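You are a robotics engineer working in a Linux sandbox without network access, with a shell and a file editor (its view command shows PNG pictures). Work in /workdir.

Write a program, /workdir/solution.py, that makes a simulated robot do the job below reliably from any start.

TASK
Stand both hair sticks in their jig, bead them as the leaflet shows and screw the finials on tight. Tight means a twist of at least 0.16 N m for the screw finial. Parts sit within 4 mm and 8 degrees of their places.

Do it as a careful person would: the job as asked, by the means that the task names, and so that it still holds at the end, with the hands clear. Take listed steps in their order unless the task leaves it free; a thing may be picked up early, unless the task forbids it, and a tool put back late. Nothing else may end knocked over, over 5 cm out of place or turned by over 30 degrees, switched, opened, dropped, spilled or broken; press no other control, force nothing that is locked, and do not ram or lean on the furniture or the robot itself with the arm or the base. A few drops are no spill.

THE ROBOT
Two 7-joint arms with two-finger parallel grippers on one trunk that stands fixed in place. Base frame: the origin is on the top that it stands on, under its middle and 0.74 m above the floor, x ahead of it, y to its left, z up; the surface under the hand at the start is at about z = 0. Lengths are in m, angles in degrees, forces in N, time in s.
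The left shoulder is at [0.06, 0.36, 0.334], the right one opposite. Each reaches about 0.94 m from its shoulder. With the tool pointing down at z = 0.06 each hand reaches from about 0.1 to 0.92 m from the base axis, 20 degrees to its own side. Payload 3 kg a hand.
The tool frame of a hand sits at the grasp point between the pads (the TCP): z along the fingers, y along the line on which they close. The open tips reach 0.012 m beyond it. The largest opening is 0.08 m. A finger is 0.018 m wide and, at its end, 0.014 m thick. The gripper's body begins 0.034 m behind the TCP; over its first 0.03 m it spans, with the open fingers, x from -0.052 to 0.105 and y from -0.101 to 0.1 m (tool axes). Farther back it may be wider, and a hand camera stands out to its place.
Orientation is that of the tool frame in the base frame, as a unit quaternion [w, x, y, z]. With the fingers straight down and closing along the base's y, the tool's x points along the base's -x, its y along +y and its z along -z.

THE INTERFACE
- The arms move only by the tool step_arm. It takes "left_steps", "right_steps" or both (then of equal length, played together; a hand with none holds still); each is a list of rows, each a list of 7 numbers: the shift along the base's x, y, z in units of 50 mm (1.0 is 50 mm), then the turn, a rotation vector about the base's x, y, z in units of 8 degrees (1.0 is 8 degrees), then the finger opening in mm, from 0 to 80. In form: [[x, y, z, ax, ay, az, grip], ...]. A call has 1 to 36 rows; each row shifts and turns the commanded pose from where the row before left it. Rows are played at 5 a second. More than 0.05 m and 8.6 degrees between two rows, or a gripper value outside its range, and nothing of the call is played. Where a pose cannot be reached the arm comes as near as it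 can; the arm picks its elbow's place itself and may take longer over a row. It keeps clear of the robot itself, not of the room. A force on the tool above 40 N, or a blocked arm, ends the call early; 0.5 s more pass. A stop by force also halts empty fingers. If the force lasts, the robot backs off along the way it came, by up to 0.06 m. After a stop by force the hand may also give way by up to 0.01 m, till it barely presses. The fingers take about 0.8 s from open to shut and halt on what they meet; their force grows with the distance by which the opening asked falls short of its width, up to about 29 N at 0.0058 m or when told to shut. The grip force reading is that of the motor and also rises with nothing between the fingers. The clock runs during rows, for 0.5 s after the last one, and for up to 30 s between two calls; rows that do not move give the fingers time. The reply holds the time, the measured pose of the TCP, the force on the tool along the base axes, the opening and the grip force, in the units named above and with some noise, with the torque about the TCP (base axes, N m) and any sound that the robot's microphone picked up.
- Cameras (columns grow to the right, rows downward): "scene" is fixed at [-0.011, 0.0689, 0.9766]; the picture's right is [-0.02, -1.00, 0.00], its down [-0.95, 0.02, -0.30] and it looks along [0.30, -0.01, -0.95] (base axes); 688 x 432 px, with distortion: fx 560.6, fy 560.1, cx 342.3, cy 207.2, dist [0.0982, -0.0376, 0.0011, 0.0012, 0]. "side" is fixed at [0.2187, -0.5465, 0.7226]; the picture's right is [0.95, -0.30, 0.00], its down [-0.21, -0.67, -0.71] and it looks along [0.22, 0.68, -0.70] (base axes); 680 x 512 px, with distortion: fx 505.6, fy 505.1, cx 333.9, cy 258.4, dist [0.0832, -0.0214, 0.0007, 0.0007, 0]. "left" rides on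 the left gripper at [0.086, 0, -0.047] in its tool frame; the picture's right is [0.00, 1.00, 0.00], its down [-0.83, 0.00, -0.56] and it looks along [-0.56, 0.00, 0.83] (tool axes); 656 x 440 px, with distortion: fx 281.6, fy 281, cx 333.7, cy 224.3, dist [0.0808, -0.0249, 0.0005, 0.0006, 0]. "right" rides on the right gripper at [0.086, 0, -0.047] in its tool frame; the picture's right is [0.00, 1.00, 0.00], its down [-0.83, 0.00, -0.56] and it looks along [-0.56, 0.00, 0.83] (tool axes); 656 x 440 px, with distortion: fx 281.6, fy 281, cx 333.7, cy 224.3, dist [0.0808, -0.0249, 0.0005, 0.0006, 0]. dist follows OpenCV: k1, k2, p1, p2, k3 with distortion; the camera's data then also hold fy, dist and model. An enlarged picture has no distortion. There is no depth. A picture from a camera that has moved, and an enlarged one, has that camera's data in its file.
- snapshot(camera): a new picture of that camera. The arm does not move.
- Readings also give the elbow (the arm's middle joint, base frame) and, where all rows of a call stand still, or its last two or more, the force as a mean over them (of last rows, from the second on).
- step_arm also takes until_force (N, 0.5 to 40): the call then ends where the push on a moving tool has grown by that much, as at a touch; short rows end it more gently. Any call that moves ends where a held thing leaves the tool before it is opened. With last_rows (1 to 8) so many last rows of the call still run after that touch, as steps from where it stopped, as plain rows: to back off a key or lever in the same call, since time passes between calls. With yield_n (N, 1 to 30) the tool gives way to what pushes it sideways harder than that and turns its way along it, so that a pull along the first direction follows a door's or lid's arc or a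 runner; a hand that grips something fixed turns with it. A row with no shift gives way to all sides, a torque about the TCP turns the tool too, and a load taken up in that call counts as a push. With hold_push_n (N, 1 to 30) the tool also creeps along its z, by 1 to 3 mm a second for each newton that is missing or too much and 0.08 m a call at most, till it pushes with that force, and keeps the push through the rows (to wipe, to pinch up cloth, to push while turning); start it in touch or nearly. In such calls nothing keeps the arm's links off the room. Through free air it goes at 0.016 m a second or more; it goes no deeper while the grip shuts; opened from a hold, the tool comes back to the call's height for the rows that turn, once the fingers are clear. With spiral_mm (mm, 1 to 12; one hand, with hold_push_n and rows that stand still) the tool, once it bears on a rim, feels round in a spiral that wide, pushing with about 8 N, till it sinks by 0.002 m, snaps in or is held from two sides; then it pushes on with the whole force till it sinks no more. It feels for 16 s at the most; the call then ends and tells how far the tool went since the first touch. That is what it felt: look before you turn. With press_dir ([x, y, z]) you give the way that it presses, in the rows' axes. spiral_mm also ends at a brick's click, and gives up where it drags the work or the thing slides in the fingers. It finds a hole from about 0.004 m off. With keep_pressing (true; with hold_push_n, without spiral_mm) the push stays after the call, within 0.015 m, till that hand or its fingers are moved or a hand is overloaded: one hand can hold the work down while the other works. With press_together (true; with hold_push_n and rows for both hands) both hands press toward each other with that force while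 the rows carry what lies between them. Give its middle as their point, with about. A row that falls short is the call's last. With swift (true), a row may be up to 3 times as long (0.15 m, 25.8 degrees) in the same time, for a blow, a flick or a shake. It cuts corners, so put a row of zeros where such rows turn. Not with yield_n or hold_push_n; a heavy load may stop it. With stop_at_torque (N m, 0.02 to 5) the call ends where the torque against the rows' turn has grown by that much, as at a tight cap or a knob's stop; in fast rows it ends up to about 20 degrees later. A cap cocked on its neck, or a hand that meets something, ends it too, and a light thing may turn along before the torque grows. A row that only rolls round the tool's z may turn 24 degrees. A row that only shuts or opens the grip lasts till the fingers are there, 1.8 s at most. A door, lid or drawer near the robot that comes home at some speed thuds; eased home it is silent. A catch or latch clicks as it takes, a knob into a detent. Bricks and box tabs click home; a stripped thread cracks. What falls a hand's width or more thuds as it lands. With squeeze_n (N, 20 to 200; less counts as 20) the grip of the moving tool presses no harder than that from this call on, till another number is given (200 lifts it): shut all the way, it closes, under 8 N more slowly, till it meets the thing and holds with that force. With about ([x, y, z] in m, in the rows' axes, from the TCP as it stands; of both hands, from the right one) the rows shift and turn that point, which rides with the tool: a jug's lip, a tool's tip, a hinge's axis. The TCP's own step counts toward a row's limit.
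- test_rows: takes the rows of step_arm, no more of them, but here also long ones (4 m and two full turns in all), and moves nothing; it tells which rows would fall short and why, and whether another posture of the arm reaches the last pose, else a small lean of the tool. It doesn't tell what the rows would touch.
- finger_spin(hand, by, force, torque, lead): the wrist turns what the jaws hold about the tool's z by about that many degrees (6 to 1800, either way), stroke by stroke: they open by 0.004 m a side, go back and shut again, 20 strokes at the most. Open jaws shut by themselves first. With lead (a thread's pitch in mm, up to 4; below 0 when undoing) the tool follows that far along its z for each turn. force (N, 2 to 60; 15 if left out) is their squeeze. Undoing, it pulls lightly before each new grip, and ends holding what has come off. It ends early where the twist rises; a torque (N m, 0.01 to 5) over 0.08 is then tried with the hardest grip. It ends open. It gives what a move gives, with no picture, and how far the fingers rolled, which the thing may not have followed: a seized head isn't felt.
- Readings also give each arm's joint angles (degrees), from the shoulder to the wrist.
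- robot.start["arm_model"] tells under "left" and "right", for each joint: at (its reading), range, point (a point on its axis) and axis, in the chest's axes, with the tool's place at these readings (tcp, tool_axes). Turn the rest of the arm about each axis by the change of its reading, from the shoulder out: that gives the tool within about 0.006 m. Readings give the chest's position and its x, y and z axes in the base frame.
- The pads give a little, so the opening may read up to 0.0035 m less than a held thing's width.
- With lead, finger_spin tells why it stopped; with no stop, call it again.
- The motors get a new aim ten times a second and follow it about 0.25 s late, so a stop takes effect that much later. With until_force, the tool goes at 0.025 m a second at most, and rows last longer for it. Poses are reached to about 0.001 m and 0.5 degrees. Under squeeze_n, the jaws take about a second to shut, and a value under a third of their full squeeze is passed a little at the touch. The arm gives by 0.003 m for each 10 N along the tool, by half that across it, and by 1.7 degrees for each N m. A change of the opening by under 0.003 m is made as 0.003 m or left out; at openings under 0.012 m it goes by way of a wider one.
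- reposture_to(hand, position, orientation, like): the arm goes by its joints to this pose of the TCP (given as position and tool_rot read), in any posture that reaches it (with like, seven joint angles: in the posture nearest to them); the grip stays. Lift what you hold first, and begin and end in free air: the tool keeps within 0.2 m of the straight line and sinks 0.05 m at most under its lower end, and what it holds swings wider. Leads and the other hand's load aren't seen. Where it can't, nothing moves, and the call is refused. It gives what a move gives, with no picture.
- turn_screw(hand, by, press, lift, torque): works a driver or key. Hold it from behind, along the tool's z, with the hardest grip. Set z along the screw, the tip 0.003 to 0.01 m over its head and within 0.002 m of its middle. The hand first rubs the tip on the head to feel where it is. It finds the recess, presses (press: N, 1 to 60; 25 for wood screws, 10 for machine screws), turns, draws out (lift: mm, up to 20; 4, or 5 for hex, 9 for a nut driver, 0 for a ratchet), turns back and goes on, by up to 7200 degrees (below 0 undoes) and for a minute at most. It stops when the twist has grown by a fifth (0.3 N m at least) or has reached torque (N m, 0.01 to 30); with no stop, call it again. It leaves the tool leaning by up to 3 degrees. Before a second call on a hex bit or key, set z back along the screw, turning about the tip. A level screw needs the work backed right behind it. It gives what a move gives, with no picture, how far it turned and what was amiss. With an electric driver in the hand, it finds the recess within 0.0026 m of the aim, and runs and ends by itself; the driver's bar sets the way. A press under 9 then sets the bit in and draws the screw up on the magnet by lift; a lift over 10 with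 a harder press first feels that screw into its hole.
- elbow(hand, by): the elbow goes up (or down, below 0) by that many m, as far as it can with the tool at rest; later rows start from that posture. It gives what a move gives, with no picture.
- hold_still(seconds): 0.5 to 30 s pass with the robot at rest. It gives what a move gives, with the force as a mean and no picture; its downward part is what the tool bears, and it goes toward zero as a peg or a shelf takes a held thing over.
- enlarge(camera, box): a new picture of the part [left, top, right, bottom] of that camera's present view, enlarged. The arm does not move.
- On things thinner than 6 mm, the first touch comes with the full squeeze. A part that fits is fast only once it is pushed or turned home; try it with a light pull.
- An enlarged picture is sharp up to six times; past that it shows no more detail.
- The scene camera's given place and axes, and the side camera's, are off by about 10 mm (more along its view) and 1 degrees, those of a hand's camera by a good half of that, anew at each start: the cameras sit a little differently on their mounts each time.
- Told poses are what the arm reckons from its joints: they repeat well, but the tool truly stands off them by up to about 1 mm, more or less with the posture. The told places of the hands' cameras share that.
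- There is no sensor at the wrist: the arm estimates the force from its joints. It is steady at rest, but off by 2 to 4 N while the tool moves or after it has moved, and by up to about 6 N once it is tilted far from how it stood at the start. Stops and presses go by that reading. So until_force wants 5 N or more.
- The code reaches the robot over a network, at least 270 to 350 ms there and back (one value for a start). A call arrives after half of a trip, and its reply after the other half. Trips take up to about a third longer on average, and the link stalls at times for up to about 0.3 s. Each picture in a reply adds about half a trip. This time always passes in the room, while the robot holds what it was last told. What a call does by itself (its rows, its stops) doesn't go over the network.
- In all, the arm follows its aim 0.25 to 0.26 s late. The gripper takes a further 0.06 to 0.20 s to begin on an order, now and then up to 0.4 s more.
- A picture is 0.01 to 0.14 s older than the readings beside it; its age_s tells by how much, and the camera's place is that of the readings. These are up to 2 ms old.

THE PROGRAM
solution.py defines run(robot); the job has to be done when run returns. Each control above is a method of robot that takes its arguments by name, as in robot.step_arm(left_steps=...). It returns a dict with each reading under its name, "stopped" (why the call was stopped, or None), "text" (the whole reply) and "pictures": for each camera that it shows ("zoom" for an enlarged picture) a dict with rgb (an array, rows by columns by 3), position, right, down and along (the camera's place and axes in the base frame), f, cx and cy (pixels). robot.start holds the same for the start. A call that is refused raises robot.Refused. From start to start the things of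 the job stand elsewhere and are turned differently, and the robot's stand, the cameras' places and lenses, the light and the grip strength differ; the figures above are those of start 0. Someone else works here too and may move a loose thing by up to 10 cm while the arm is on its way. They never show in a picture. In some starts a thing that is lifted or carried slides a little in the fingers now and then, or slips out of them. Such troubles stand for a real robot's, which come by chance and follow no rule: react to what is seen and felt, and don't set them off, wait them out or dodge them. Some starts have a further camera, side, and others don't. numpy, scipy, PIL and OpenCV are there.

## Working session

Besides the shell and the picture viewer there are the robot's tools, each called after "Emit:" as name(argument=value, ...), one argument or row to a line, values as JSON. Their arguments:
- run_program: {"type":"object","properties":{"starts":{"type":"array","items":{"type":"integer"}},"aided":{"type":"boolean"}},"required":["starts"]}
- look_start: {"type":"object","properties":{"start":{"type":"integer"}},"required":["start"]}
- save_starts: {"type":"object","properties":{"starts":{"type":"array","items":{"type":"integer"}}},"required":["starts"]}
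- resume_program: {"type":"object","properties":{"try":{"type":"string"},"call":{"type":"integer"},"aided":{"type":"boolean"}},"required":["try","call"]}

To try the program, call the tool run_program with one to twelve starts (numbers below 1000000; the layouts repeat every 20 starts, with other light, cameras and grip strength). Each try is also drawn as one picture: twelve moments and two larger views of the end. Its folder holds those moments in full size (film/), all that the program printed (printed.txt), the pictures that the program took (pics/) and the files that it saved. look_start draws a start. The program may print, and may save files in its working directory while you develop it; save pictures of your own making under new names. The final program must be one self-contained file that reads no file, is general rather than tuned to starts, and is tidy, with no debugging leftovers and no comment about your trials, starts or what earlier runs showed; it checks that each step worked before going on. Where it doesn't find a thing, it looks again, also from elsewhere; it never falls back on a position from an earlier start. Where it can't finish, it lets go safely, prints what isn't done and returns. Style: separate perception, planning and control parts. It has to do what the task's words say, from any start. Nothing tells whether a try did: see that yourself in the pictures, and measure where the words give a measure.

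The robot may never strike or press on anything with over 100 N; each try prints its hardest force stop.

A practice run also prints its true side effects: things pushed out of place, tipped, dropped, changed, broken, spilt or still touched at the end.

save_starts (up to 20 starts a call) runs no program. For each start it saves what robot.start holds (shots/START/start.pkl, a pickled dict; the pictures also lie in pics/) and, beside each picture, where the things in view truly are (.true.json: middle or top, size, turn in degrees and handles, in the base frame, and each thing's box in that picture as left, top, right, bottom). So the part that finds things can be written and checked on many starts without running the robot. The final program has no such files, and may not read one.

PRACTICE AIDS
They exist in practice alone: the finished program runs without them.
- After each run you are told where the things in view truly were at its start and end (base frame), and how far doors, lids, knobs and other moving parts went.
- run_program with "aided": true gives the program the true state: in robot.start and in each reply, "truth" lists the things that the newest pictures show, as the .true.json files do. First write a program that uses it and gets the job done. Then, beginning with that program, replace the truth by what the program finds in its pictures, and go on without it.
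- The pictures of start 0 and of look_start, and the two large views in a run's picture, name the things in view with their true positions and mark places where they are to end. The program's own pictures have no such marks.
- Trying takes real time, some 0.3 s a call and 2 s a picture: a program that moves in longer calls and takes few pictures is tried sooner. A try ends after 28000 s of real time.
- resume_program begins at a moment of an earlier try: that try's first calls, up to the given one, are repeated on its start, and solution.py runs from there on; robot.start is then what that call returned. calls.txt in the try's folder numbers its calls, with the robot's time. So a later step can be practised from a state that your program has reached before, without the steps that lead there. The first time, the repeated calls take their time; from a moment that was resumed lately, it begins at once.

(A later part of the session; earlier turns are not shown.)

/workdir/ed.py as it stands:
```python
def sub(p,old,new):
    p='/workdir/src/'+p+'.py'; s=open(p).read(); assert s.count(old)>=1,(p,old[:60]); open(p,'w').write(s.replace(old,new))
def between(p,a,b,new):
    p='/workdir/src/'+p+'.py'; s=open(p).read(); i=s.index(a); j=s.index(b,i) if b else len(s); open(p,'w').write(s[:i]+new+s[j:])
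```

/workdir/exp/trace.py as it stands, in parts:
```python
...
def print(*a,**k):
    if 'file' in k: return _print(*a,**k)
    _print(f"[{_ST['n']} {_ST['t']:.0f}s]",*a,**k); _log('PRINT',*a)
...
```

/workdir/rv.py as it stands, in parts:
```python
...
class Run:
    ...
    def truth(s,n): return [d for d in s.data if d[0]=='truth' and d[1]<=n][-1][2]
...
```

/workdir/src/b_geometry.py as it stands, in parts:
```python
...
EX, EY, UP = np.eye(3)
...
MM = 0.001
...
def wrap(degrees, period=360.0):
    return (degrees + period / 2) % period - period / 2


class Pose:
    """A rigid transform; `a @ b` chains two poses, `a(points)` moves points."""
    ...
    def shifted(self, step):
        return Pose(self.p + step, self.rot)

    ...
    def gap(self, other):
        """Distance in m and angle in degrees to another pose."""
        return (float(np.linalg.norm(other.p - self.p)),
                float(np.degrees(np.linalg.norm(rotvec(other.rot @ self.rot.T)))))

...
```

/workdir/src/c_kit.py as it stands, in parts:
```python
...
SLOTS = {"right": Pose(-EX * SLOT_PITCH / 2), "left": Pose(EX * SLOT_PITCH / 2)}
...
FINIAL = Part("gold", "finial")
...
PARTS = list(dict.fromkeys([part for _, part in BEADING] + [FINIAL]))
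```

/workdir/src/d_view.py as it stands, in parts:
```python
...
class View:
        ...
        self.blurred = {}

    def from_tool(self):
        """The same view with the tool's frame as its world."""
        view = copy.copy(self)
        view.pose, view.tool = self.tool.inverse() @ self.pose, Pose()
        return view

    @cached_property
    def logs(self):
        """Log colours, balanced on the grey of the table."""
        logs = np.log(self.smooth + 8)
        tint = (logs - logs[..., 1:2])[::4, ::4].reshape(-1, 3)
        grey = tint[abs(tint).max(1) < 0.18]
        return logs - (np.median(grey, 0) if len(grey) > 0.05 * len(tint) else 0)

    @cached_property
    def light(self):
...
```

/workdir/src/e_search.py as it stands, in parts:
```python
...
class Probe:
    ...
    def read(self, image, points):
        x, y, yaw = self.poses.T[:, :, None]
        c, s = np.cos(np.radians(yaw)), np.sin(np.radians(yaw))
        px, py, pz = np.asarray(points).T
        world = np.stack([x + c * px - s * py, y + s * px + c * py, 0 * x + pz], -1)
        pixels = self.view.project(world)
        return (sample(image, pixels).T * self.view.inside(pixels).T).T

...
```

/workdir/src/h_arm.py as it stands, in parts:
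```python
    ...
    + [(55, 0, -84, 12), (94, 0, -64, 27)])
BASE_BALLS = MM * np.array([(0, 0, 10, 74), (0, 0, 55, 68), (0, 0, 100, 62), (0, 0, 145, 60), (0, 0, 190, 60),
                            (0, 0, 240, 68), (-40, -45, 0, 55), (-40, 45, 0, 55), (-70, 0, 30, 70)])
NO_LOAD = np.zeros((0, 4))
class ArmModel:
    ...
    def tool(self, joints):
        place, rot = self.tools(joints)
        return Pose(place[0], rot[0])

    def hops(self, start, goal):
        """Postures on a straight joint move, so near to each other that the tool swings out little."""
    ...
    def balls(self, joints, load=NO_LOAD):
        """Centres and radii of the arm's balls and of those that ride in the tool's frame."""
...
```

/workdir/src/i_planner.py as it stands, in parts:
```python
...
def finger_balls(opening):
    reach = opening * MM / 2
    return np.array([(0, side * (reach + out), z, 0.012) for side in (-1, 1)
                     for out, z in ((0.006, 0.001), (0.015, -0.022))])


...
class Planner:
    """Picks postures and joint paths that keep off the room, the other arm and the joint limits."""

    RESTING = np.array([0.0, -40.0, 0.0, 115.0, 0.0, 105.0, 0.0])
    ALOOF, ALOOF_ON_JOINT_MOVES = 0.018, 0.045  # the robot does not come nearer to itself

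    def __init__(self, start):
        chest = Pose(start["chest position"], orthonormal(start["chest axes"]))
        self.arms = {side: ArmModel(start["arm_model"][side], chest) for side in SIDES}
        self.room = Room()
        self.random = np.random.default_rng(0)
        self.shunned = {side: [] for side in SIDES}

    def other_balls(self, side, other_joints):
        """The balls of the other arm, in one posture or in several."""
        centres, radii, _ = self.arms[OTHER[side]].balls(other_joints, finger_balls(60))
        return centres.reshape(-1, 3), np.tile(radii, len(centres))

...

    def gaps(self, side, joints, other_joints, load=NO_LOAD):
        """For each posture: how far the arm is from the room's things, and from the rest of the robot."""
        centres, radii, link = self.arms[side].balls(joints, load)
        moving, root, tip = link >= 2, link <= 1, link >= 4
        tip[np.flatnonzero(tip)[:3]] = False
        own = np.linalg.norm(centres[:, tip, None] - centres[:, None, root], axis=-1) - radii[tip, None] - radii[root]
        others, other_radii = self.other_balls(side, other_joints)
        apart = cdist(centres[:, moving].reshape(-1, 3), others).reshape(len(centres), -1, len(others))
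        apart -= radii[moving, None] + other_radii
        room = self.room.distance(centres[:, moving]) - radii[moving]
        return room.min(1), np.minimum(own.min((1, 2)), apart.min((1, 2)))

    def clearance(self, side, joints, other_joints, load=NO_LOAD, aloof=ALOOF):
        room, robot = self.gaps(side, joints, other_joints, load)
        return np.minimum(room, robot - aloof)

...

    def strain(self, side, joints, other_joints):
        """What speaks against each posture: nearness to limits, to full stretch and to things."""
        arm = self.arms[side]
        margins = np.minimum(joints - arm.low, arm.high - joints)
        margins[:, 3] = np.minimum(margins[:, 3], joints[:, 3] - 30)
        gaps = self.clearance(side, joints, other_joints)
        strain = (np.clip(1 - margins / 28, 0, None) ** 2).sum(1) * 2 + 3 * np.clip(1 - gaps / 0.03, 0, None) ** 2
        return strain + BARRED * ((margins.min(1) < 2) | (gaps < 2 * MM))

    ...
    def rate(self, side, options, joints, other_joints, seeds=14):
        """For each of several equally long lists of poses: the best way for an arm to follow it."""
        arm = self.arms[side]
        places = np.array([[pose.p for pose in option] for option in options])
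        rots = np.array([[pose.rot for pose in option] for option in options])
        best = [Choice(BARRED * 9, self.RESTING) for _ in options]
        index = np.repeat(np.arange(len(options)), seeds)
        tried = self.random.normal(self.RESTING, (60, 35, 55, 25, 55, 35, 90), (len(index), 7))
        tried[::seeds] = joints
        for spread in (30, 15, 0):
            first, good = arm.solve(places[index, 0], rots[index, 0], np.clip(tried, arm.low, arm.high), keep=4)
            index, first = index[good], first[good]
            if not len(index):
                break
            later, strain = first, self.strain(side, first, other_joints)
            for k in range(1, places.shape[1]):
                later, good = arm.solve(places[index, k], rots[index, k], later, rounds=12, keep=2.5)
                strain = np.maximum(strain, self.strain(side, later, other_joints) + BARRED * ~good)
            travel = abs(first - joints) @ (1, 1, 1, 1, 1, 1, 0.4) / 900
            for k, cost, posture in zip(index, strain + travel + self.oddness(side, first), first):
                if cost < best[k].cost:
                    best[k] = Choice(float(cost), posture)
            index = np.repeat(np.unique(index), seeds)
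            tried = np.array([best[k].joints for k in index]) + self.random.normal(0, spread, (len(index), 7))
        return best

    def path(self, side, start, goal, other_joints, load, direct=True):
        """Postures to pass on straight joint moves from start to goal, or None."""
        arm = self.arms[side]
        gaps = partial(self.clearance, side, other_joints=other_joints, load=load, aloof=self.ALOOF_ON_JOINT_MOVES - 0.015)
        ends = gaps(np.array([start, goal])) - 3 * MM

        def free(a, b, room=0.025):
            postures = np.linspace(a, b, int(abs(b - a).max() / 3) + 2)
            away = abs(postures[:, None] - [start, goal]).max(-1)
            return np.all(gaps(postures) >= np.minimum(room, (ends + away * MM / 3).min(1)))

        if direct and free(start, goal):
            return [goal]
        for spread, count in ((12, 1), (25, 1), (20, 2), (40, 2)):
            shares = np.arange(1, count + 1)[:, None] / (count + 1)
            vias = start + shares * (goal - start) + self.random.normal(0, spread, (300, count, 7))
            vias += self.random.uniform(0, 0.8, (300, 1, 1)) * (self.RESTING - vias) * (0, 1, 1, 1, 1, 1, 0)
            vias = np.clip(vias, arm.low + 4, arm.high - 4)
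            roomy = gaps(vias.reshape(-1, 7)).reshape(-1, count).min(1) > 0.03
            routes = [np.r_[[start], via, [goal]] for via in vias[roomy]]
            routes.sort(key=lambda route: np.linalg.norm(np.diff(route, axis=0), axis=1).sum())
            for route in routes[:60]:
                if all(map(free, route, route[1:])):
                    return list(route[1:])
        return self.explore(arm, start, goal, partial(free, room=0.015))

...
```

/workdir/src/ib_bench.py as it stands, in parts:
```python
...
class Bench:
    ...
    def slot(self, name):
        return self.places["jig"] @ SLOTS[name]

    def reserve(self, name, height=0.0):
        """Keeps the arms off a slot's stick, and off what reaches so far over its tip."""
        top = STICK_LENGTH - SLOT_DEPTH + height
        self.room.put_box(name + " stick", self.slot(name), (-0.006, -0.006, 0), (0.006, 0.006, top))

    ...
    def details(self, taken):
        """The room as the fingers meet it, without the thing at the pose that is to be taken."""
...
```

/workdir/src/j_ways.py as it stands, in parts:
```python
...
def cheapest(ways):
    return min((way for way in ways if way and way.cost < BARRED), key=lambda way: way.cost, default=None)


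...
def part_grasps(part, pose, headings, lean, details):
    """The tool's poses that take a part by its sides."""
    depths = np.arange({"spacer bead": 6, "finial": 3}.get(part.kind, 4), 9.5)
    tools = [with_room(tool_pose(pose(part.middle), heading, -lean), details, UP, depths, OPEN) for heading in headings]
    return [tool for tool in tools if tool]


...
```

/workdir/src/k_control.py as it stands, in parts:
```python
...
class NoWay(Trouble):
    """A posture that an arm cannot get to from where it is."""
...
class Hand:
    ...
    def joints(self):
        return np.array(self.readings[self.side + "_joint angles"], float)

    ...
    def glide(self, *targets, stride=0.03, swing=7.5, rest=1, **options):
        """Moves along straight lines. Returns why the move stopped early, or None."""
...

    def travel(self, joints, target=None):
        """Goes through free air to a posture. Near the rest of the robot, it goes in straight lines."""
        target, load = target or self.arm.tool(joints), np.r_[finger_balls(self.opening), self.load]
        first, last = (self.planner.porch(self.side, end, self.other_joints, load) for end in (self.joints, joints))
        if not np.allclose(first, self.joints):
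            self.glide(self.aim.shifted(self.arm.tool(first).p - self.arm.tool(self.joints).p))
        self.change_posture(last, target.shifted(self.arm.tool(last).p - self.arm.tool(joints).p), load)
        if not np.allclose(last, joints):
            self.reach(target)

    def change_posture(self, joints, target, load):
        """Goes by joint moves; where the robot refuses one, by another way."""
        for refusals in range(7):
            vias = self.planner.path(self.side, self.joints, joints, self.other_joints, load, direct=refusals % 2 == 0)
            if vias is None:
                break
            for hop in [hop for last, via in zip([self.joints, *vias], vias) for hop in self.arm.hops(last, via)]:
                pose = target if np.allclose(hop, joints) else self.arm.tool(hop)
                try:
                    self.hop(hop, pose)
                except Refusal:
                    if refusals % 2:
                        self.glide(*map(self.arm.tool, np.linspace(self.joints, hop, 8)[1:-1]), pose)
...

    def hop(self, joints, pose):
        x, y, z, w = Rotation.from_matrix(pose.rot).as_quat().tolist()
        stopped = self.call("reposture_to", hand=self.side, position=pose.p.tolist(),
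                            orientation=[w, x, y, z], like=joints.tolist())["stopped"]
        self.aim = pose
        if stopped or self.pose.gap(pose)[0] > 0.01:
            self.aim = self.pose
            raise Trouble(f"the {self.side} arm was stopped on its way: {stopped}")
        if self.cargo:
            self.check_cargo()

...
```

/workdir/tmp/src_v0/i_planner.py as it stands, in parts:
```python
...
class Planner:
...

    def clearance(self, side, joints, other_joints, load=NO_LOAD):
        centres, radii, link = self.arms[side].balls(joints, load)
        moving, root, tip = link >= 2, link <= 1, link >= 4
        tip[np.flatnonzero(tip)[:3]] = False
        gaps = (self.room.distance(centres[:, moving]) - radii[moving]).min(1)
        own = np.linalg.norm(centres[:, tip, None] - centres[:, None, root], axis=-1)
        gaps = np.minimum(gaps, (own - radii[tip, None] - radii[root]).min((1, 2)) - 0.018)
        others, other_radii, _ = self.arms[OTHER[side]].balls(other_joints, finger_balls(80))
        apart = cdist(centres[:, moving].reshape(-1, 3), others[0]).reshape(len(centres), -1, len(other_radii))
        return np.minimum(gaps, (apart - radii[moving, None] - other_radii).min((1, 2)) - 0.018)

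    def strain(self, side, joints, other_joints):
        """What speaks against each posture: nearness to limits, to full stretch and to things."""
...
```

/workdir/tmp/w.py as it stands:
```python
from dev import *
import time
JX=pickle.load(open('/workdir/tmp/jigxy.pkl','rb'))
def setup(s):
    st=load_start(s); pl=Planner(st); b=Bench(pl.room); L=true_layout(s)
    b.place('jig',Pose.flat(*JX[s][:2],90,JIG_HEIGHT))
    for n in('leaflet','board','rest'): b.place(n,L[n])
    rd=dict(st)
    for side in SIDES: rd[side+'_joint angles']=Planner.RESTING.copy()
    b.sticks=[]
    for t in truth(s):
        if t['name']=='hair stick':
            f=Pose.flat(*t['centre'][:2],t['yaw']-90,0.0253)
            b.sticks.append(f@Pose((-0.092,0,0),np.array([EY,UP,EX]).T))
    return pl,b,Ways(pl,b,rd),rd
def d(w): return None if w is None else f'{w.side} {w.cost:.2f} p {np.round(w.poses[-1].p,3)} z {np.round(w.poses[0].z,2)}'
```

```bash
cd /workdir; grep -c REFUSED runs/020*/trace.txt; python3 - <<'E'
exec(open('ed.py').read())
between('h_arm','BASE_BALLS =','NO_LOAD','''# Balls that cover an arm's base, with the wider berth that the robot gives it.
BASE_BALLS = MM * np.array([(0, 0, z, 90) for z in (10, 45, 80, 115, 145)]
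                           + [(0, 0, 190, 80), (0, 0, 240, 62), (-40, -45, 0, 75), (-40, 45, 0, 75), (-70, 0, 30, 90)])
''')
sub('i_planner','''    ALOOF, ALOOF_ON_JOINT_MOVES = 0.018, 0.045  # the robot does not come nearer to itself
''','''    ALOOF = 0.018  # the robot does not come nearer to itself
''')
between('i_planner','    def gaps(self','    def strain(','''    def clearance(self, side, joints, other_joints, load=NO_LOAD):
        """For each posture: how far the arm is from the room's things and from the rest of the robot."""
        centres, radii, link = self.arms[side].balls(joints, load)
        moving, root, tip = link >= 2, link <= 1, link >= 4
        tip[np.flatnonzero(tip)[:3]] = False
        own = np.linalg.norm(centres[:, tip, None] - centres[:, None, root], axis=-1) - radii[tip, None] - radii[root]
        others, other_radii = self.other_balls(side, other_joints)
        apart = cdist(centres[:, moving].reshape(-1, 3), others).reshape(len(centres), -1, len(others))
        robot = np.minimum(own.min((1, 2)), (apart - radii[moving, None] - other_radii).min((1, 2)))
        return np.minimum((self.room.distance(centres[:, moving]) - radii[moving]).min(1), robot - self.ALOOF)

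''')
sub('i_planner',", load=load, aloof=self.ALOOF_ON_JOINT_MOVES - 0.015)",", load=load)")
between('k_control','    def travel(self','    def hop(self','''    def travel(self, joints, target=None):
        """Goes through free air to a posture; where the robot refuses a move, by another way."""
        target, load = target or self.arm.tool(joints), np.r_[finger_balls(self.opening), self.load]
        for refusals in range(7):
            vias = self.planner.path(self.side, self.joints, joints, self.other_joints, load, direct=refusals % 2 == 0)
            if vias is None:
                break
            for hop in [hop for last, via in zip([self.joints, *vias], vias) for hop in self.arm.hops(last, via)]:
                pose = target if np.allclose(hop, joints) else self.arm.tool(hop)
                try:
                    self.hop(hop, pose)
                except Refusal:
                    if refusals % 2:
                        self.glide(*map(self.arm.tool, np.linspace(self.joints, hop, 8)[1:-1]), pose)
                    break
            else:
                return
        distance, angle = self.pose.gap(target)
        if distance > 3 * MM or angle > 2:
            raise NoWay(f"the {self.side} arm finds no way there")

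''')
sub('h_arm','''    @cached_property
    def body(self):''','''    def untwisted(self, joints):
        """The same postures, each with the less twisted of the two settings that its shoulder can have."""
        other = joints.copy()
        other[:, :3] = wrap(joints[:, :3] * (1, -1, 1) + (180, 0, 180))
        better = abs(other[:, [0, 2]]).sum(1) < abs(joints[:, [0, 2]]).sum(1)
        return np.where((better & np.all((self.low + 4 < other) & (other < self.high - 4), 1))[:, None], other, joints)

    @cached_property
    def body(self):''')
sub('i_planner','index, first = index[good], first[good]','index, first = index[good], arm.untwisted(first[good])')
E
cat > tmp/w4.py <<'E'
exec(open('tmp/w.py').read())
import sys
PK={'rest':Planner.RESTING,'up':np.array([0,-65,0,105,0,100,0.]),'up45':np.array([45,-65,0,105,0,100,0.])}
for s in map(int,sys.argv[1:]):
    pl,b,ways,rd=setup(s); b.sticks=[]
    for n in SLOTS: b.reserve(n); b.tips[n]=Pose(b.slot(n).p+UP*0.129)
    K={'screw finial':FINIAL,'round bead':PARTS[0],'spacer bead':PARTS[1],'barrel bead':PARTS[2]}
    b.parts=[(K[t['name']],Pose((*t['centre'][:2],0.02))) for t in truth(s) if t['name'] in K]
    print(s,'jig',np.round(b.places['jig'].p,2),'leaflet',np.round(b.places['leaflet'].p,2))
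    for p,pose in b.parts:
        if np.hypot(pose.p[0]-0.06,abs(pose.p[1])-0.36)>0.19: continue
        det=b.details(pose); side='left' if pose.p[1]<0 else 'right'
        print('  ',p.kind[0],np.round(pose.p[:2],3))
        for name,pk in PK.items():
            o=''
            for lean in (0,-8,-14,-20,12,24):
                g=part_grasps(p,pose,range(0,360,10),lean,det)
                w=cheapest(ways.rate(side,[[t.shifted(UP*0.035),t] for t in g],0,pk))
                o+=f' {lean}:'+('-' if not w else f'{w.cost:.1f}({pl.clearance(side,w.joints,pk)[0]*1000:.0f})')
            print('       ',name,o)
E
python3 - <<'E'
exec(open('tmp/w.py').read())
pl,b,ways,rd=setup(1); a=pl.arms['right']
j=np.array([[-139,-68,-115,63,-61,60,-173.]]); k=a.untwisted(j); print(k,a.tool(j).gap(a.tool(k)))
for q in ([0,-65,0,105,0,100,0],[45,-65,0,105,0,100,0]): t=a.tool(np.array(q,float)); print(t.p,t.z,a.balls(np.array(q,float))[0][0].min(0))
E
(python3 - 1 < tmp/w4.py > tmp/o1 &  python3 - 12 6 4 < tmp/w4.py > tmp/o2; wait); cat tmp/o1 tmp/o2
```

```text
runs/020_start41/trace.txt:0
runs/020_start42/trace.txt:0
runs/020_start44/trace.txt:0
runs/020_start46/trace.txt:0
runs/020_start52/trace.txt:0
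runs/020_start56/trace.txt:0
[[  41.   68.   65.   63.  -61.   60. -173.]] (0.00010909671819612814, 0.0006078275585571768)
[ 0.1923 -0.3599  0.7877] [ 0.6428 -0.     -0.766 ] [-0.2056 -0.4499  0.    ]
[ 0.1535 -0.2661  0.7877] [ 0.4545  0.4545 -0.766 ] [-0.1571 -0.5766  0.    ]
1 jig [0.24 0.03 0.07] leaflet [0.44 0.13 0.  ]
   r [ 0.056 -0.201]
        rest  0:- -8:- -14:1.9(11) -20:2.0(10) 12:- 24:-
        up  0:- -8:- -14:1.9(11) -20:2.0(13) 12:- 24:-
        up45  0:- -8:2.4(7) -14:1.9(10) -20:2.0(10) 12:- 24:-
   s [ 0.1  -0.22]
        rest  0:- -8:- -14:- -20:- 12:- 24:-
        up  0:- -8:- -14:- -20:- 12:- 24:-
        up45  0:- -8:- -14:- -20:- 12:- 24:-
   b [ 0.145 -0.239]
        rest  0:- -8:- -14:2.9(2) -20:- 12:- 24:-
        up  0:- -8:- -14:2.9(2) -20:- 12:- 24:-
        up45  0:- -8:- -14:2.9(2) -20:- 12:- 24:-
   f [ 0.189 -0.258]
        rest  0:2.4(5) -8:1.3(12) -14:1.0(16) -20:0.8(20) 12:- 24:-
        up  0:2.4(5) -8:1.3(12) -14:1.0(16) -20:0.8(23) 12:- 24:-
        up45  0:2.5(5) -8:1.3(12) -14:1.0(16) -20:0.8(23) 12:- 24:-
12 jig [0.29 0.48 0.07] leaflet [0.52 0.5  0.  ]
   r [0.2   0.244]
        rest  0:0.6(21) -8:0.4(24) -14:0.6(33) -20:0.9(18) 12:1.8(9) 24:1.4(17)
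        up  0:0.6(21) -8:0.4(23) -14:0.6(33) -20:0.9(31) 12:1.8(9) 24:1.4(17)
        up45  0:0.5(22) -8:0.4(25) -14:0.6(33) -20:1.0(26) 12:1.8(9) 24:1.4(17)
   r [0.218 0.342]
        rest  0:- -8:2.8(4) -14:2.9(4) -20:- 12:- 24:-
        up  0:- -8:2.8(4) -14:2.9(3) -20:- 12:- 24:-
        up45  0:- -8:2.6(4) -14:2.8(10) -20:- 12:- 24:-
   f [0.209 0.293]
        rest  0:2.9(3) -8:1.7(12) -14:2.9(6) -20:- 12:- 24:-
        up  0:3.0(2) -8:1.6(12) -14:2.9(10) -20:- 12:- 24:-
        up45  0:2.8(3) -8:1.4(12) -14:2.9(16) -20:- 12:- 24:-
6 jig [0.28 0.47 0.07] leaflet [0.48 0.46 0.  ]
   r [0.208 0.27 ]
        rest  0:1.3(14) -8:1.2(15) -14:2.8(26) -20:- 12:- 24:1.9(8)
        up  0:1.3(14) -8:1.2(15) -14:2.8(23) -20:- 12:- 24:1.9(8)
        up45  0:1.2(14) -8:1.2(15) -14:2.8(26) -20:- 12:- 24:1.9(8)
4 jig [0.29 0.03 0.07] leaflet [ 0.46 -0.09  0.  ]
   r [ 0.185 -0.247]
        rest  0:2.1(6) -8:1.2(15) -14:1.6(10) -20:1.1(15) 12:- 24:2.8(3)
        up  0:2.1(6) -8:1.2(15) -14:1.6(10) -20:1.1(15) 12:- 24:2.8(3)
        up45  0:1.8(9) -8:1.2(15) -14:1.6(10) -20:1.1(15) 12:- 24:2.8(3)
   f [ 0.153 -0.208]
        rest  0:- -8:1.2(15) -14:2.9(9) -20:3.2(9) 12:2.5(4) 24:1.8(10)
        up  0:- -8:1.2(14) -14:2.9(9) -20:- 12:2.5(4) 24:1.8(10)
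        up45  0:0.8(18) -8:1.2(14) -14:2.9(9) -20:3.3(9) 12:2.5(4) 24:1.8(10)
```

```bash
cd /workdir && wc -l src/*.py && ls && ls tmp | head -80 && ls exp
```

```text
    14 src/a_head.py
   108 src/b_geometry.py
    75 src/c_kit.py
   115 src/d_view.py
   146 src/e_search.py
   113 src/f_fit.py
   126 src/g_shapes.py
    65 src/ga_eye.py
   192 src/gb_find.py
   144 src/h_arm.py
   156 src/i_planner.py
   109 src/ib_bench.py
   270 src/j_ways.py
   231 src/k_control.py
   180 src/l_scout.py
   383 src/m_job.py
  2427 total
build.py
dev.py
ed.py
exp
meas.py
mont.py
pics
runs
rv.py
shots
solution.py
src
start0
tmp
tv.py
cal.pkl
corr0r.pkl
f.py
fin.py
j.py
j2.py
jigs.pkl
jigxy.pkl
m.png
m0.png
m1.png
m2.png
o0.txt
o1
o1.txt
o2
o_0.txt
o_10.txt
o_15.txt
o_5.txt
pad.pkl
pad3.pkl
r.py
reach.py
s1.py
s2.py
s3.py
sc.py
src_v0
st.py
tab0.pkl
tab1.pkl
tab10.pkl
tab11.pkl
tab12.pkl
tab13.pkl
tab14.pkl
tab15.pkl
tab16.pkl
tab17.pkl
tab18.pkl
tab19.pkl
tab2.pkl
tab3.pkl
tab4.pkl
tab5.pkl
tab6.pkl
tab7.pkl
tab8.pkl
tab9.pkl
w.py
w2.py
w3.py
w4.py
base.py
e1.py
e10.py
e2.py
e3.py
e4.py
e5.py
e6.py
e7.py
e8.py
e9.py
rec.py
trace.py
```

```bash
cd /workdir && cat src/a_head.py src/c_kit.py src/h_arm.py src/i_planner.py
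```

```text
"""Stand two hair sticks in their jig, bead them as the leaflet shows and screw the finials on."""
import copy
import itertools
from dataclasses import dataclass
from functools import cached_property, partial

import cv2
import numpy as np
from scipy.spatial.distance import cdist
from scipy.spatial.transform import Rotation

SIDES = ("left", "right")
OTHER = {"left": "right", "right": "left"}



# ======================================================================================
# The kit: sizes of its parts and the order that the leaflet gives
# ======================================================================================

# Jig frame: origin in the middle of its top, x along the block toward the robot's left.
JIG_LENGTH, JIG_WIDTH, JIG_HEIGHT = 150 * MM, 56 * MM, 66 * MM
SLOT_PITCH, SLOT_DEPTH = 80 * MM, 55 * MM
SLOTS = {"right": Pose(-EX * SLOT_PITCH / 2), "left": Pose(EX * SLOT_PITCH / 2)}

# Bead board frame: y along its longer side.
BOARD_WIDTH, BOARD_LENGTH, BOARD_HEIGHT = 150 * MM, 190 * MM, 12 * MM
PEG_HEIGHT, PIN_HEIGHT = 20 * MM, 25 * MM
PEGS = np.array([(x, y, 0) for x in (-50, 0, 50) for y in (-72, -24, 24, 72)]) * MM + UP * PEG_HEIGHT

# Stick rest frame: x along the sticks, toward their rods.
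REST_LENGTH, REST_WIDTH, REST_HEIGHT = 150 * MM, 100 * MM, 8 * MM
RAILS, RAIL_WIDTH, RAIL_HEIGHT = (-56 * MM, 24 * MM), 10 * MM, 22 * MM

FLAT_TOPS = {"jig": (JIG_LENGTH, JIG_WIDTH, JIG_HEIGHT), "board": (BOARD_WIDTH, BOARD_LENGTH, BOARD_HEIGHT),
             "rest": (REST_LENGTH, REST_WIDTH, REST_HEIGHT)}

# Stick frame: z from the blade's tip to the rod's end, x across the blade's width.
STICK_LENGTH, COLLAR_TOP = 184 * MM, 115 * MM
STICK_MIDDLE = UP * STICK_LENGTH / 2
TIGHT = 0.16

# Leaflet frame: origin in the middle of its front foot line, x to the reader's right.
LEAFLET_WIDTH, LEAFLET_DEPTH, LEAFLET_HEIGHT, LEAFLET_LEAN = 0.42, 0.195, 0.265, 30.0

# Height and width of each kind of part; its frame has z along the bore, from its foot.
PART_SIZES = {"round bead": (15 * MM, 18 * MM), "barrel bead": (16 * MM, 15 * MM),
              "spacer bead": (8 * MM, 16 * MM), "finial": (20 * MM, 19 * MM)}

# Log red over green and log blue over green.
COLOURS = {"red": (1.1, 0.0), "teal": (-0.9, 0.0), "purple": (0.33, 0.64), "white": (0.07, -0.09),
           "yellow": (0.22, -1.25), "gold": (0.28, -0.85), "wood": (0.24, -0.38)}


@dataclass(frozen=True)
class Part:
    colour: str
    kind: str

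    def __str__(self):
        return f"{self.colour} {self.kind}"

    @property
    def height(self):
        return PART_SIZES[self.kind][0]

    @property
    def width(self):
        return PART_SIZES[self.kind][1]

    @property
    def middle(self):
        return UP * (8 * MM if self.kind == "finial" else self.height / 2)

    def unlike(self, chroma):
        """How far colours are from the part's own; under 1 is near."""
        own = np.array(COLOURS[self.colour])
        return np.linalg.norm((chroma - own) / (0.25 + 0.25 * abs(own)), axis=-1)


FINIAL = Part("gold", "finial")

# The leaflet's steps 3 to 7: which stick gets which bead, from the collar up.
BEADING = [("right", Part("red", "round bead")), ("left", Part("gold", "spacer bead")),
           ("right", Part("yellow", "barrel bead")), ("left", Part("teal", "round bead")),
           ("right", Part("white", "barrel bead")), ("left", Part("white", "barrel bead")),
           ("right", Part("purple", "round bead")), ("left", Part("red", "round bead")),
           ("left", Part("gold", "spacer bead"))]
PARTS = list(dict.fromkeys([part for _, part in BEADING] + [FINIAL]))


# ======================================================================================
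# Planning: the arms' kinematics and the room they may use
# ======================================================================================

# Balls (x, y, z, radius in the tool frame) that cover the wrist, the palm, its rear box and the camera.
HAND_BALLS = MM * np.array(
    [(0, 0, z, 48) for z in (-225, -195, -165, -140)] + [(0, 62, -132, 32), (0, -85, -112, 20)]
    + [(0, y, -86, 28) for y in np.linspace(-76, 76, 7)]
    + [(x, y, -46, 12) for x in (-8, 8) for y in np.linspace(-90, 90, 14)]
    + [(-43, y, z, 11.5) for y in (-7, 7) for z in (-53, -72)]
    + [(55, 0, -84, 12), (94, 0, -64, 27)])
# Balls that cover an arm's base, with the wider berth that the robot gives it.
BASE_BALLS = MM * np.array([(0, 0, z, 90) for z in (10, 45, 80, 115, 145)]
                           + [(0, 0, 190, 80), (0, 0, 240, 62), (-40, -45, 0, 75), (-40, 45, 0, 75), (-70, 0, 30, 90)])
NO_LOAD = np.zeros((0, 4))


class ArmModel:
    """Kinematics of one arm, for many joint vectors (degrees) at once."""

    def __init__(self, model, chest):
        self.home = np.array(model["at"], float)
        self.low, self.high = np.array(model["range"], float).T
        self.points = chest(model["point"])
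        self.axes = unit(np.array(model["axis"], float) @ chest.rot.T)
        self.home_tool = chest @ Pose(model["tcp"], orthonormal(model["tool_axes"]))
        self.cross = np.array([np.cross(np.eye(3), axis) for axis in self.axes])

    def links(self, joints):
        """Rotation and shift of each of the seven links, from the model's own posture."""
        angles = np.radians(np.atleast_2d(joints) - self.home)[:, :, None, None]
        spins = np.eye(3) + np.sin(angles) * self.cross + (1 - np.cos(angles)) * (self.cross @ self.cross)
        offsets = self.points - np.einsum("nkij,kj->nki", spins, self.points)
        rots, shifts = [spins[:, 0]], [offsets[:, 0]]
        for k in range(1, 7):
            shifts.append(shifts[-1] + np.einsum("nij,nj->ni", rots[-1], offsets[:, k]))
            rots.append(rots[-1] @ spins[:, k])
        return np.stack(rots, 1), np.stack(shifts, 1)

    def tools(self, joints):
        rots, shifts = self.links(joints)
        return shifts[:, 6] + rots[:, 6] @ self.home_tool.p, rots[:, 6] @ self.home_tool.rot

    def tool(self, joints):
        place, rot = self.tools(joints)
        return Pose(place[0], rot[0])

    def hops(self, start, goal):
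        """Postures on a straight joint move, so near to each other that the tool swings out little."""
        if np.all(abs(goal - start) <= (50, 40, 50, 50, 70, 70, 130)):
            places = self.tools(np.linspace(start, goal, 9))[0]
            swing = np.linalg.norm(places - np.linspace(places[0], places[-1], 9), axis=1).max()
            if swing < 0.08 and places[:, 2].min() > places[[0, -1], 2].min() - 0.03:
                return [goal]
        return self.hops(start, (start + goal) / 2) + self.hops((start + goal) / 2, goal)

    def solve(self, place, rot, seeds, rounds=40, keep=1.0):
        """Joints near each seed that put the tool at a pose, and which of them get there."""
        joints = np.array(np.atleast_2d(seeds), float)
        low, high = self.low + keep, self.high - keep
        for _ in range(rounds):
            rots, shifts = self.links(joints)
            now = shifts[:, 6] + rots[:, 6] @ self.home_tool.p
            spin = Rotation.from_matrix(rot @ (rots[:, 6] @ self.home_tool.rot).transpose(0, 2, 1))
            error = np.concatenate([place - now, 0.3 * spin.as_rotvec()], 1)
            miss = np.linalg.norm(error, axis=1)
            if miss.max() < 1e-4:
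                break
            axes = np.einsum("nkij,kj->nki", rots, self.axes)
            arms = now[:, None] - shifts - np.einsum("nkij,kj->nki", rots, self.points)
            jacobian = np.concatenate([np.cross(axes, arms), 0.3 * axes], 2)
            for _ in range(2):
                gram = jacobian.transpose(0, 2, 1) @ jacobian + (1e-5 + 0.02 * miss)[:, None, None] * np.eye(6)
                step = (jacobian @ np.linalg.solve(gram, error[:, :, None]))[:, :, 0]
                stuck = ((joints <= low) & (step < 0)) | ((joints >= high) & (step > 0))
                jacobian = jacobian * ~stuck[:, :, None]
            step = np.degrees(step)
            step *= np.minimum(1, 30 / (abs(step).max(1, keepdims=True) + 1e-9))
            joints = np.clip(joints + step, low, high)
        return joints, miss < 5e-4

    def untwisted(self, joints):
        """The same postures, each with the less twisted of the two settings that its shoulder can have."""
        other = joints.copy()
        other[:, :3] = wrap(joints[:, :3] * (1, -1, 1) + (180, 0, 180))
        better = abs(other[:, [0, 2]]).sum(1) < abs(joints[:, [0, 2]]).sum(1)
        return np.where((better & np.all((self.low + 4 < other) & (other < self.high - 4), 1))[:, None], other, joints)

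    @cached_property
    def body(self):
        """Balls that cover the arm: the link (-1 for the base), centre and radius of each."""
        shoulder, elbow, wrist = self.points[[1, 3, 4]]
        upper = shoulder + 0.316 * unit(self.points[2] - shoulder)
        lower = elbow + (wrist - elbow) - self.axes[4] * ((wrist - elbow) @ self.axes[4])
        foot = shoulder * (1, 1, 0)
        balls = [(-1, foot + (x, y, z), radius) for x, y, z, radius in BASE_BALLS]
        balls += [(1, shoulder + side * self.axes[1], 0.068) for side in (-0.065, 0, 0.065)]
        balls += [(2, shoulder + share * (upper - shoulder), 0.07) for share in (0.3, 0.55, 0.8)]
        balls += [(2, elbow + side * self.axes[3], 0.065) for side in (-0.055, 0, 0.055)]
        balls += [(4, lower + share * (wrist - lower), 0.068) for share in (0.2, 0.4, 0.6, 0.8)]
        balls += [(4, wrist + side * self.axes[5], 0.058) for side in (-0.065, 0, 0.065)]
        balls += [(6, self.home_tool(ball[:3]), ball[3]) for ball in HAND_BALLS]
        return tuple(np.array(column) for column in zip(*balls))

    def balls(self, joints, load=NO_LOAD):
        """Centres and radii of the arm's balls and of those that ride in the tool's frame."""
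        link, centre, radius = self.body
        link = np.r_[link, np.full(len(load), 6)]
        centre = np.r_[centre, self.home_tool(load[:, :3])]
        rots, shifts = self.links(joints)
        moved = np.einsum("nkij,kj->nki", rots[:, link], centre) + shifts[:, link]
        return np.where(link[:, None] < 0, centre, moved), np.r_[radius, load[:, 3]], link


class Room:
    """What the arms keep clear of: convex solids, each given by its faces."""

    def __init__(self):
        self.solids = {}
        self.put_box("table", Pose(), (-2, -2, -1), (2, 2, 0))
        self.put_box("mast foot", Pose(), (-0.06, -0.06, 0), (0.06, 0.06, 0.08))
        self.put_box("mast plate", Pose(), (-0.14, -0.04, 0), (0.085, 0.04, 0.13))
        self.put_box("mast", Pose(), (-0.17, -0.045, 0), (0.0, 0.045, 1.0))

    def put_box(self, name, pose, low, high):
        normals = np.r_[pose.rot.T, -pose.rot.T]
        self.solids[name] = normals, normals @ pose.p + np.r_[high, -np.array(low, float)]

    def put_easel(self, name, pose, width):
        """A card that leans back from its front foot line, which runs along the pose's x."""
        self.put_box(name, pose, (-width / 2, 0, 0), (width / 2, LEAFLET_DEPTH, LEAFLET_HEIGHT))
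        normals, offsets = self.solids[name]
        face = pose.rot @ turn(EX, -LEAFLET_LEAN) @ -EY
        self.solids[name] = np.r_[normals, [face]], np.r_[offsets, face @ pose.p]

    def without(self, *names):
        room = copy.copy(self)
        room.solids = {name: solid for name, solid in self.solids.items() if name not in names}
        return room

    def distance(self, points):
        return np.min([(points @ normals.T - offsets).max(-1) for normals, offsets in self.solids.values()], 0)


BARRED = 100.0
HEADINGS = range(0, 360, 30)


def tool_pose(place, heading, tilt):
    """A tool that points down, leaning by `tilt` so that its fingers point toward `heading`.

    Its camera is on the side opposite the heading: below the palm at a positive tilt and above
    it at a negative one. The fingers close level and across the heading.
    """
    return Pose(place, turn(UP, heading) @ turn(EY, -tilt) @ np.diag([-1.0, 1.0, -1.0]))


def finger_balls(opening):
    reach = opening * MM / 2
    return np.array([(0, side * (reach + out), z, 0.012) for side in (-1, 1)
                     for out, z in ((0.006, 0.001), (0.015, -0.022))])


@dataclass
class Choice:
    """An arm's posture at the start of a stretch of work, and what speaks against it."""
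    cost: float
    joints: np.ndarray


class Planner:
    """Picks postures and joint paths that keep off the room, the other arm and the joint limits."""

    RESTING = np.array([0.0, -40.0, 0.0, 115.0, 0.0, 105.0, 0.0])
    ALOOF = 0.018  # the robot does not come nearer to itself

    def __init__(self, start):
        chest = Pose(start["chest position"], orthonormal(start["chest axes"]))
        self.arms = {side: ArmModel(start["arm_model"][side], chest) for side in SIDES}
        self.room = Room()
        self.random = np.random.default_rng(0)
        self.shunned = {side: [] for side in SIDES}

    def other_balls(self, side, other_joints):
        """The balls of the other arm, in one posture or in several."""
        centres, radii, _ = self.arms[OTHER[side]].balls(other_joints, finger_balls(60))
        return centres.reshape(-1, 3), np.tile(radii, len(centres))

    def sees(self, side, tool, points, other_joints):
        """Whether a hand's camera has a free line of sight to all the points."""
        eye = (tool @ TOLD_MOUNT).p
        lines = np.concatenate([np.linspace(point + 0.06 * unit(eye - point), eye, 30) for point in points])
        others, radii = self.other_balls(side, other_joints)
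        return self.room.distance(lines).min() > 0 and (cdist(lines, others) - radii).min() > 0

    def clearance(self, side, joints, other_joints, load=NO_LOAD):
        """For each posture: how far the arm is from the room's things and from the rest of the robot."""
        centres, radii, link = self.arms[side].balls(joints, load)
        moving, root, tip = link >= 2, link <= 1, link >= 4
        tip[np.flatnonzero(tip)[:3]] = False
        own = np.linalg.norm(centres[:, tip, None] - centres[:, None, root], axis=-1) - radii[tip, None] - radii[root]
        others, other_radii = self.other_balls(side, other_joints)
        apart = cdist(centres[:, moving].reshape(-1, 3), others).reshape(len(centres), -1, len(others))
        robot = np.minimum(own.min((1, 2)), (apart - radii[moving, None] - other_radii).min((1, 2)))
        return np.minimum((self.room.distance(centres[:, moving]) - radii[moving]).min(1), robot - self.ALOOF)

    def strain(self, side, joints, other_joints):
        """What speaks against each posture: nearness to limits, to full stretch and to things."""
        arm = self.arms[side]
        margins = np.minimum(joints - arm.low, arm.high - joints)
        margins[:, 3] = np.minimum(margins[:, 3], joints[:, 3] - 30)
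        gaps = self.clearance(side, joints, other_joints)
        strain = (np.clip(1 - margins / 28, 0, None) ** 2).sum(1) * 2 + 3 * np.clip(1 - gaps / 0.03, 0, None) ** 2
        return strain + BARRED * ((margins.min(1) < 2) | (gaps < 2 * MM))

    def oddness(self, side, joints):
        """What speaks against twisted postures, a wrist bent over and postures that gave trouble."""
        twisted = 0.5 * (joints[:, 2] / 90) ** 2 + 0.25 * (joints[:, 4] / 90) ** 2
        shunned = sum(3.0 * (abs(joints - posture).max(1) < 25) for posture in self.shunned[side])
        return twisted + 2 * np.clip((20 - joints[:, 5]) / 20, 0, 1) + shunned

    def rate(self, side, options, joints, other_joints, seeds=14):
        """For each of several equally long lists of poses: the best way for an arm to follow it."""
        arm = self.arms[side]
        places = np.array([[pose.p for pose in option] for option in options])
        rots = np.array([[pose.rot for pose in option] for option in options])
        best = [Choice(BARRED * 9, self.RESTING) for _ in options]
        index = np.repeat(np.arange(len(options)), seeds)
        tried = self.random.normal(self.RESTING, (60, 35, 55, 25, 55, 35, 90), (len(index), 7))
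        tried[::seeds] = joints
        for spread in (30, 15, 0):
            first, good = arm.solve(places[index, 0], rots[index, 0], np.clip(tried, arm.low, arm.high), keep=4)
            index, first = index[good], arm.untwisted(first[good])
            if not len(index):
                break
            later, strain = first, self.strain(side, first, other_joints)
            for k in range(1, places.shape[1]):
                later, good = arm.solve(places[index, k], rots[index, k], later, rounds=12, keep=2.5)
                strain = np.maximum(strain, self.strain(side, later, other_joints) + BARRED * ~good)
            travel = abs(first - joints) @ (1, 1, 1, 1, 1, 1, 0.4) / 900
            for k, cost, posture in zip(index, strain + travel + self.oddness(side, first), first):
                if cost < best[k].cost:
                    best[k] = Choice(float(cost), posture)
            index = np.repeat(np.unique(index), seeds)
            tried = np.array([best[k].joints for k in index]) + self.random.normal(0, spread, (len(index), 7))
        return best

    def path(self, side, start, goal, other_joints, load, direct=True):
        """Postures to pass on straight joint moves from start to goal, or None."""
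        arm = self.arms[side]
        gaps = partial(self.clearance, side, other_joints=other_joints, load=load)
        ends = gaps(np.array([start, goal])) - 3 * MM

        def free(a, b, room=0.025):
            postures = np.linspace(a, b, int(abs(b - a).max() / 3) + 2)
            away = abs(postures[:, None] - [start, goal]).max(-1)
            return np.all(gaps(postures) >= np.minimum(room, (ends + away * MM / 3).min(1)))

        if direct and free(start, goal):
            return [goal]
        for spread, count in ((12, 1), (25, 1), (20, 2), (40, 2)):
            shares = np.arange(1, count + 1)[:, None] / (count + 1)
            vias = start + shares * (goal - start) + self.random.normal(0, spread, (300, count, 7))
            vias += self.random.uniform(0, 0.8, (300, 1, 1)) * (self.RESTING - vias) * (0, 1, 1, 1, 1, 1, 0)
            vias = np.clip(vias, arm.low + 4, arm.high - 4)
            roomy = gaps(vias.reshape(-1, 7)).reshape(-1, count).min(1) > 0.03
            routes = [np.r_[[start], via, [goal]] for via in vias[roomy]]
            routes.sort(key=lambda route: np.linalg.norm(np.diff(route, axis=0), axis=1).sum())
            for route in routes[:60]:
                if all(map(free, route, route[1:])):
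                    return list(route[1:])
        return self.explore(arm, start, goal, partial(free, room=0.015))

    def explore(self, arm, start, goal, free):
        """A winding path, from two trees of free moves that grow toward each other, or None."""
        trees = [[start]], [[goal]]
        for k in range(3000):
            aim = self.random.normal((start + goal + self.RESTING) / 3, 50)
            aim, branches = np.clip(aim, arm.low + 4, arm.high - 4), []
            for tree, stride in zip(trees[::1 - k % 2 * 2], (self.random.uniform(5, 40), 360)):
                branch = tree[np.argmin(cdist([aim], [branch[-1] for branch in tree]))]
                aim = branch[-1] + (aim - branch[-1]) * min(1, stride / (np.linalg.norm(aim - branch[-1]) + 1e-9))
                if not free(branch[-1], aim):
                    break
                tree.append(branch + [aim])
                branches.append(tree[-1])
            else:
                out, back = branches[::1 - k % 2 * 2]
                return shortened(out + back[-2::-1], free)[1:]
        return None


def shortened(route, free):
    """A route without the postures that it can do without."""
    if len(route) < 3:
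        return route
    ahead = next((k for k in range(len(route) - 1, 1, -1) if free(route[0], route[k])), 1)
    return [route[0]] + shortened(route[ahead:], free)
```

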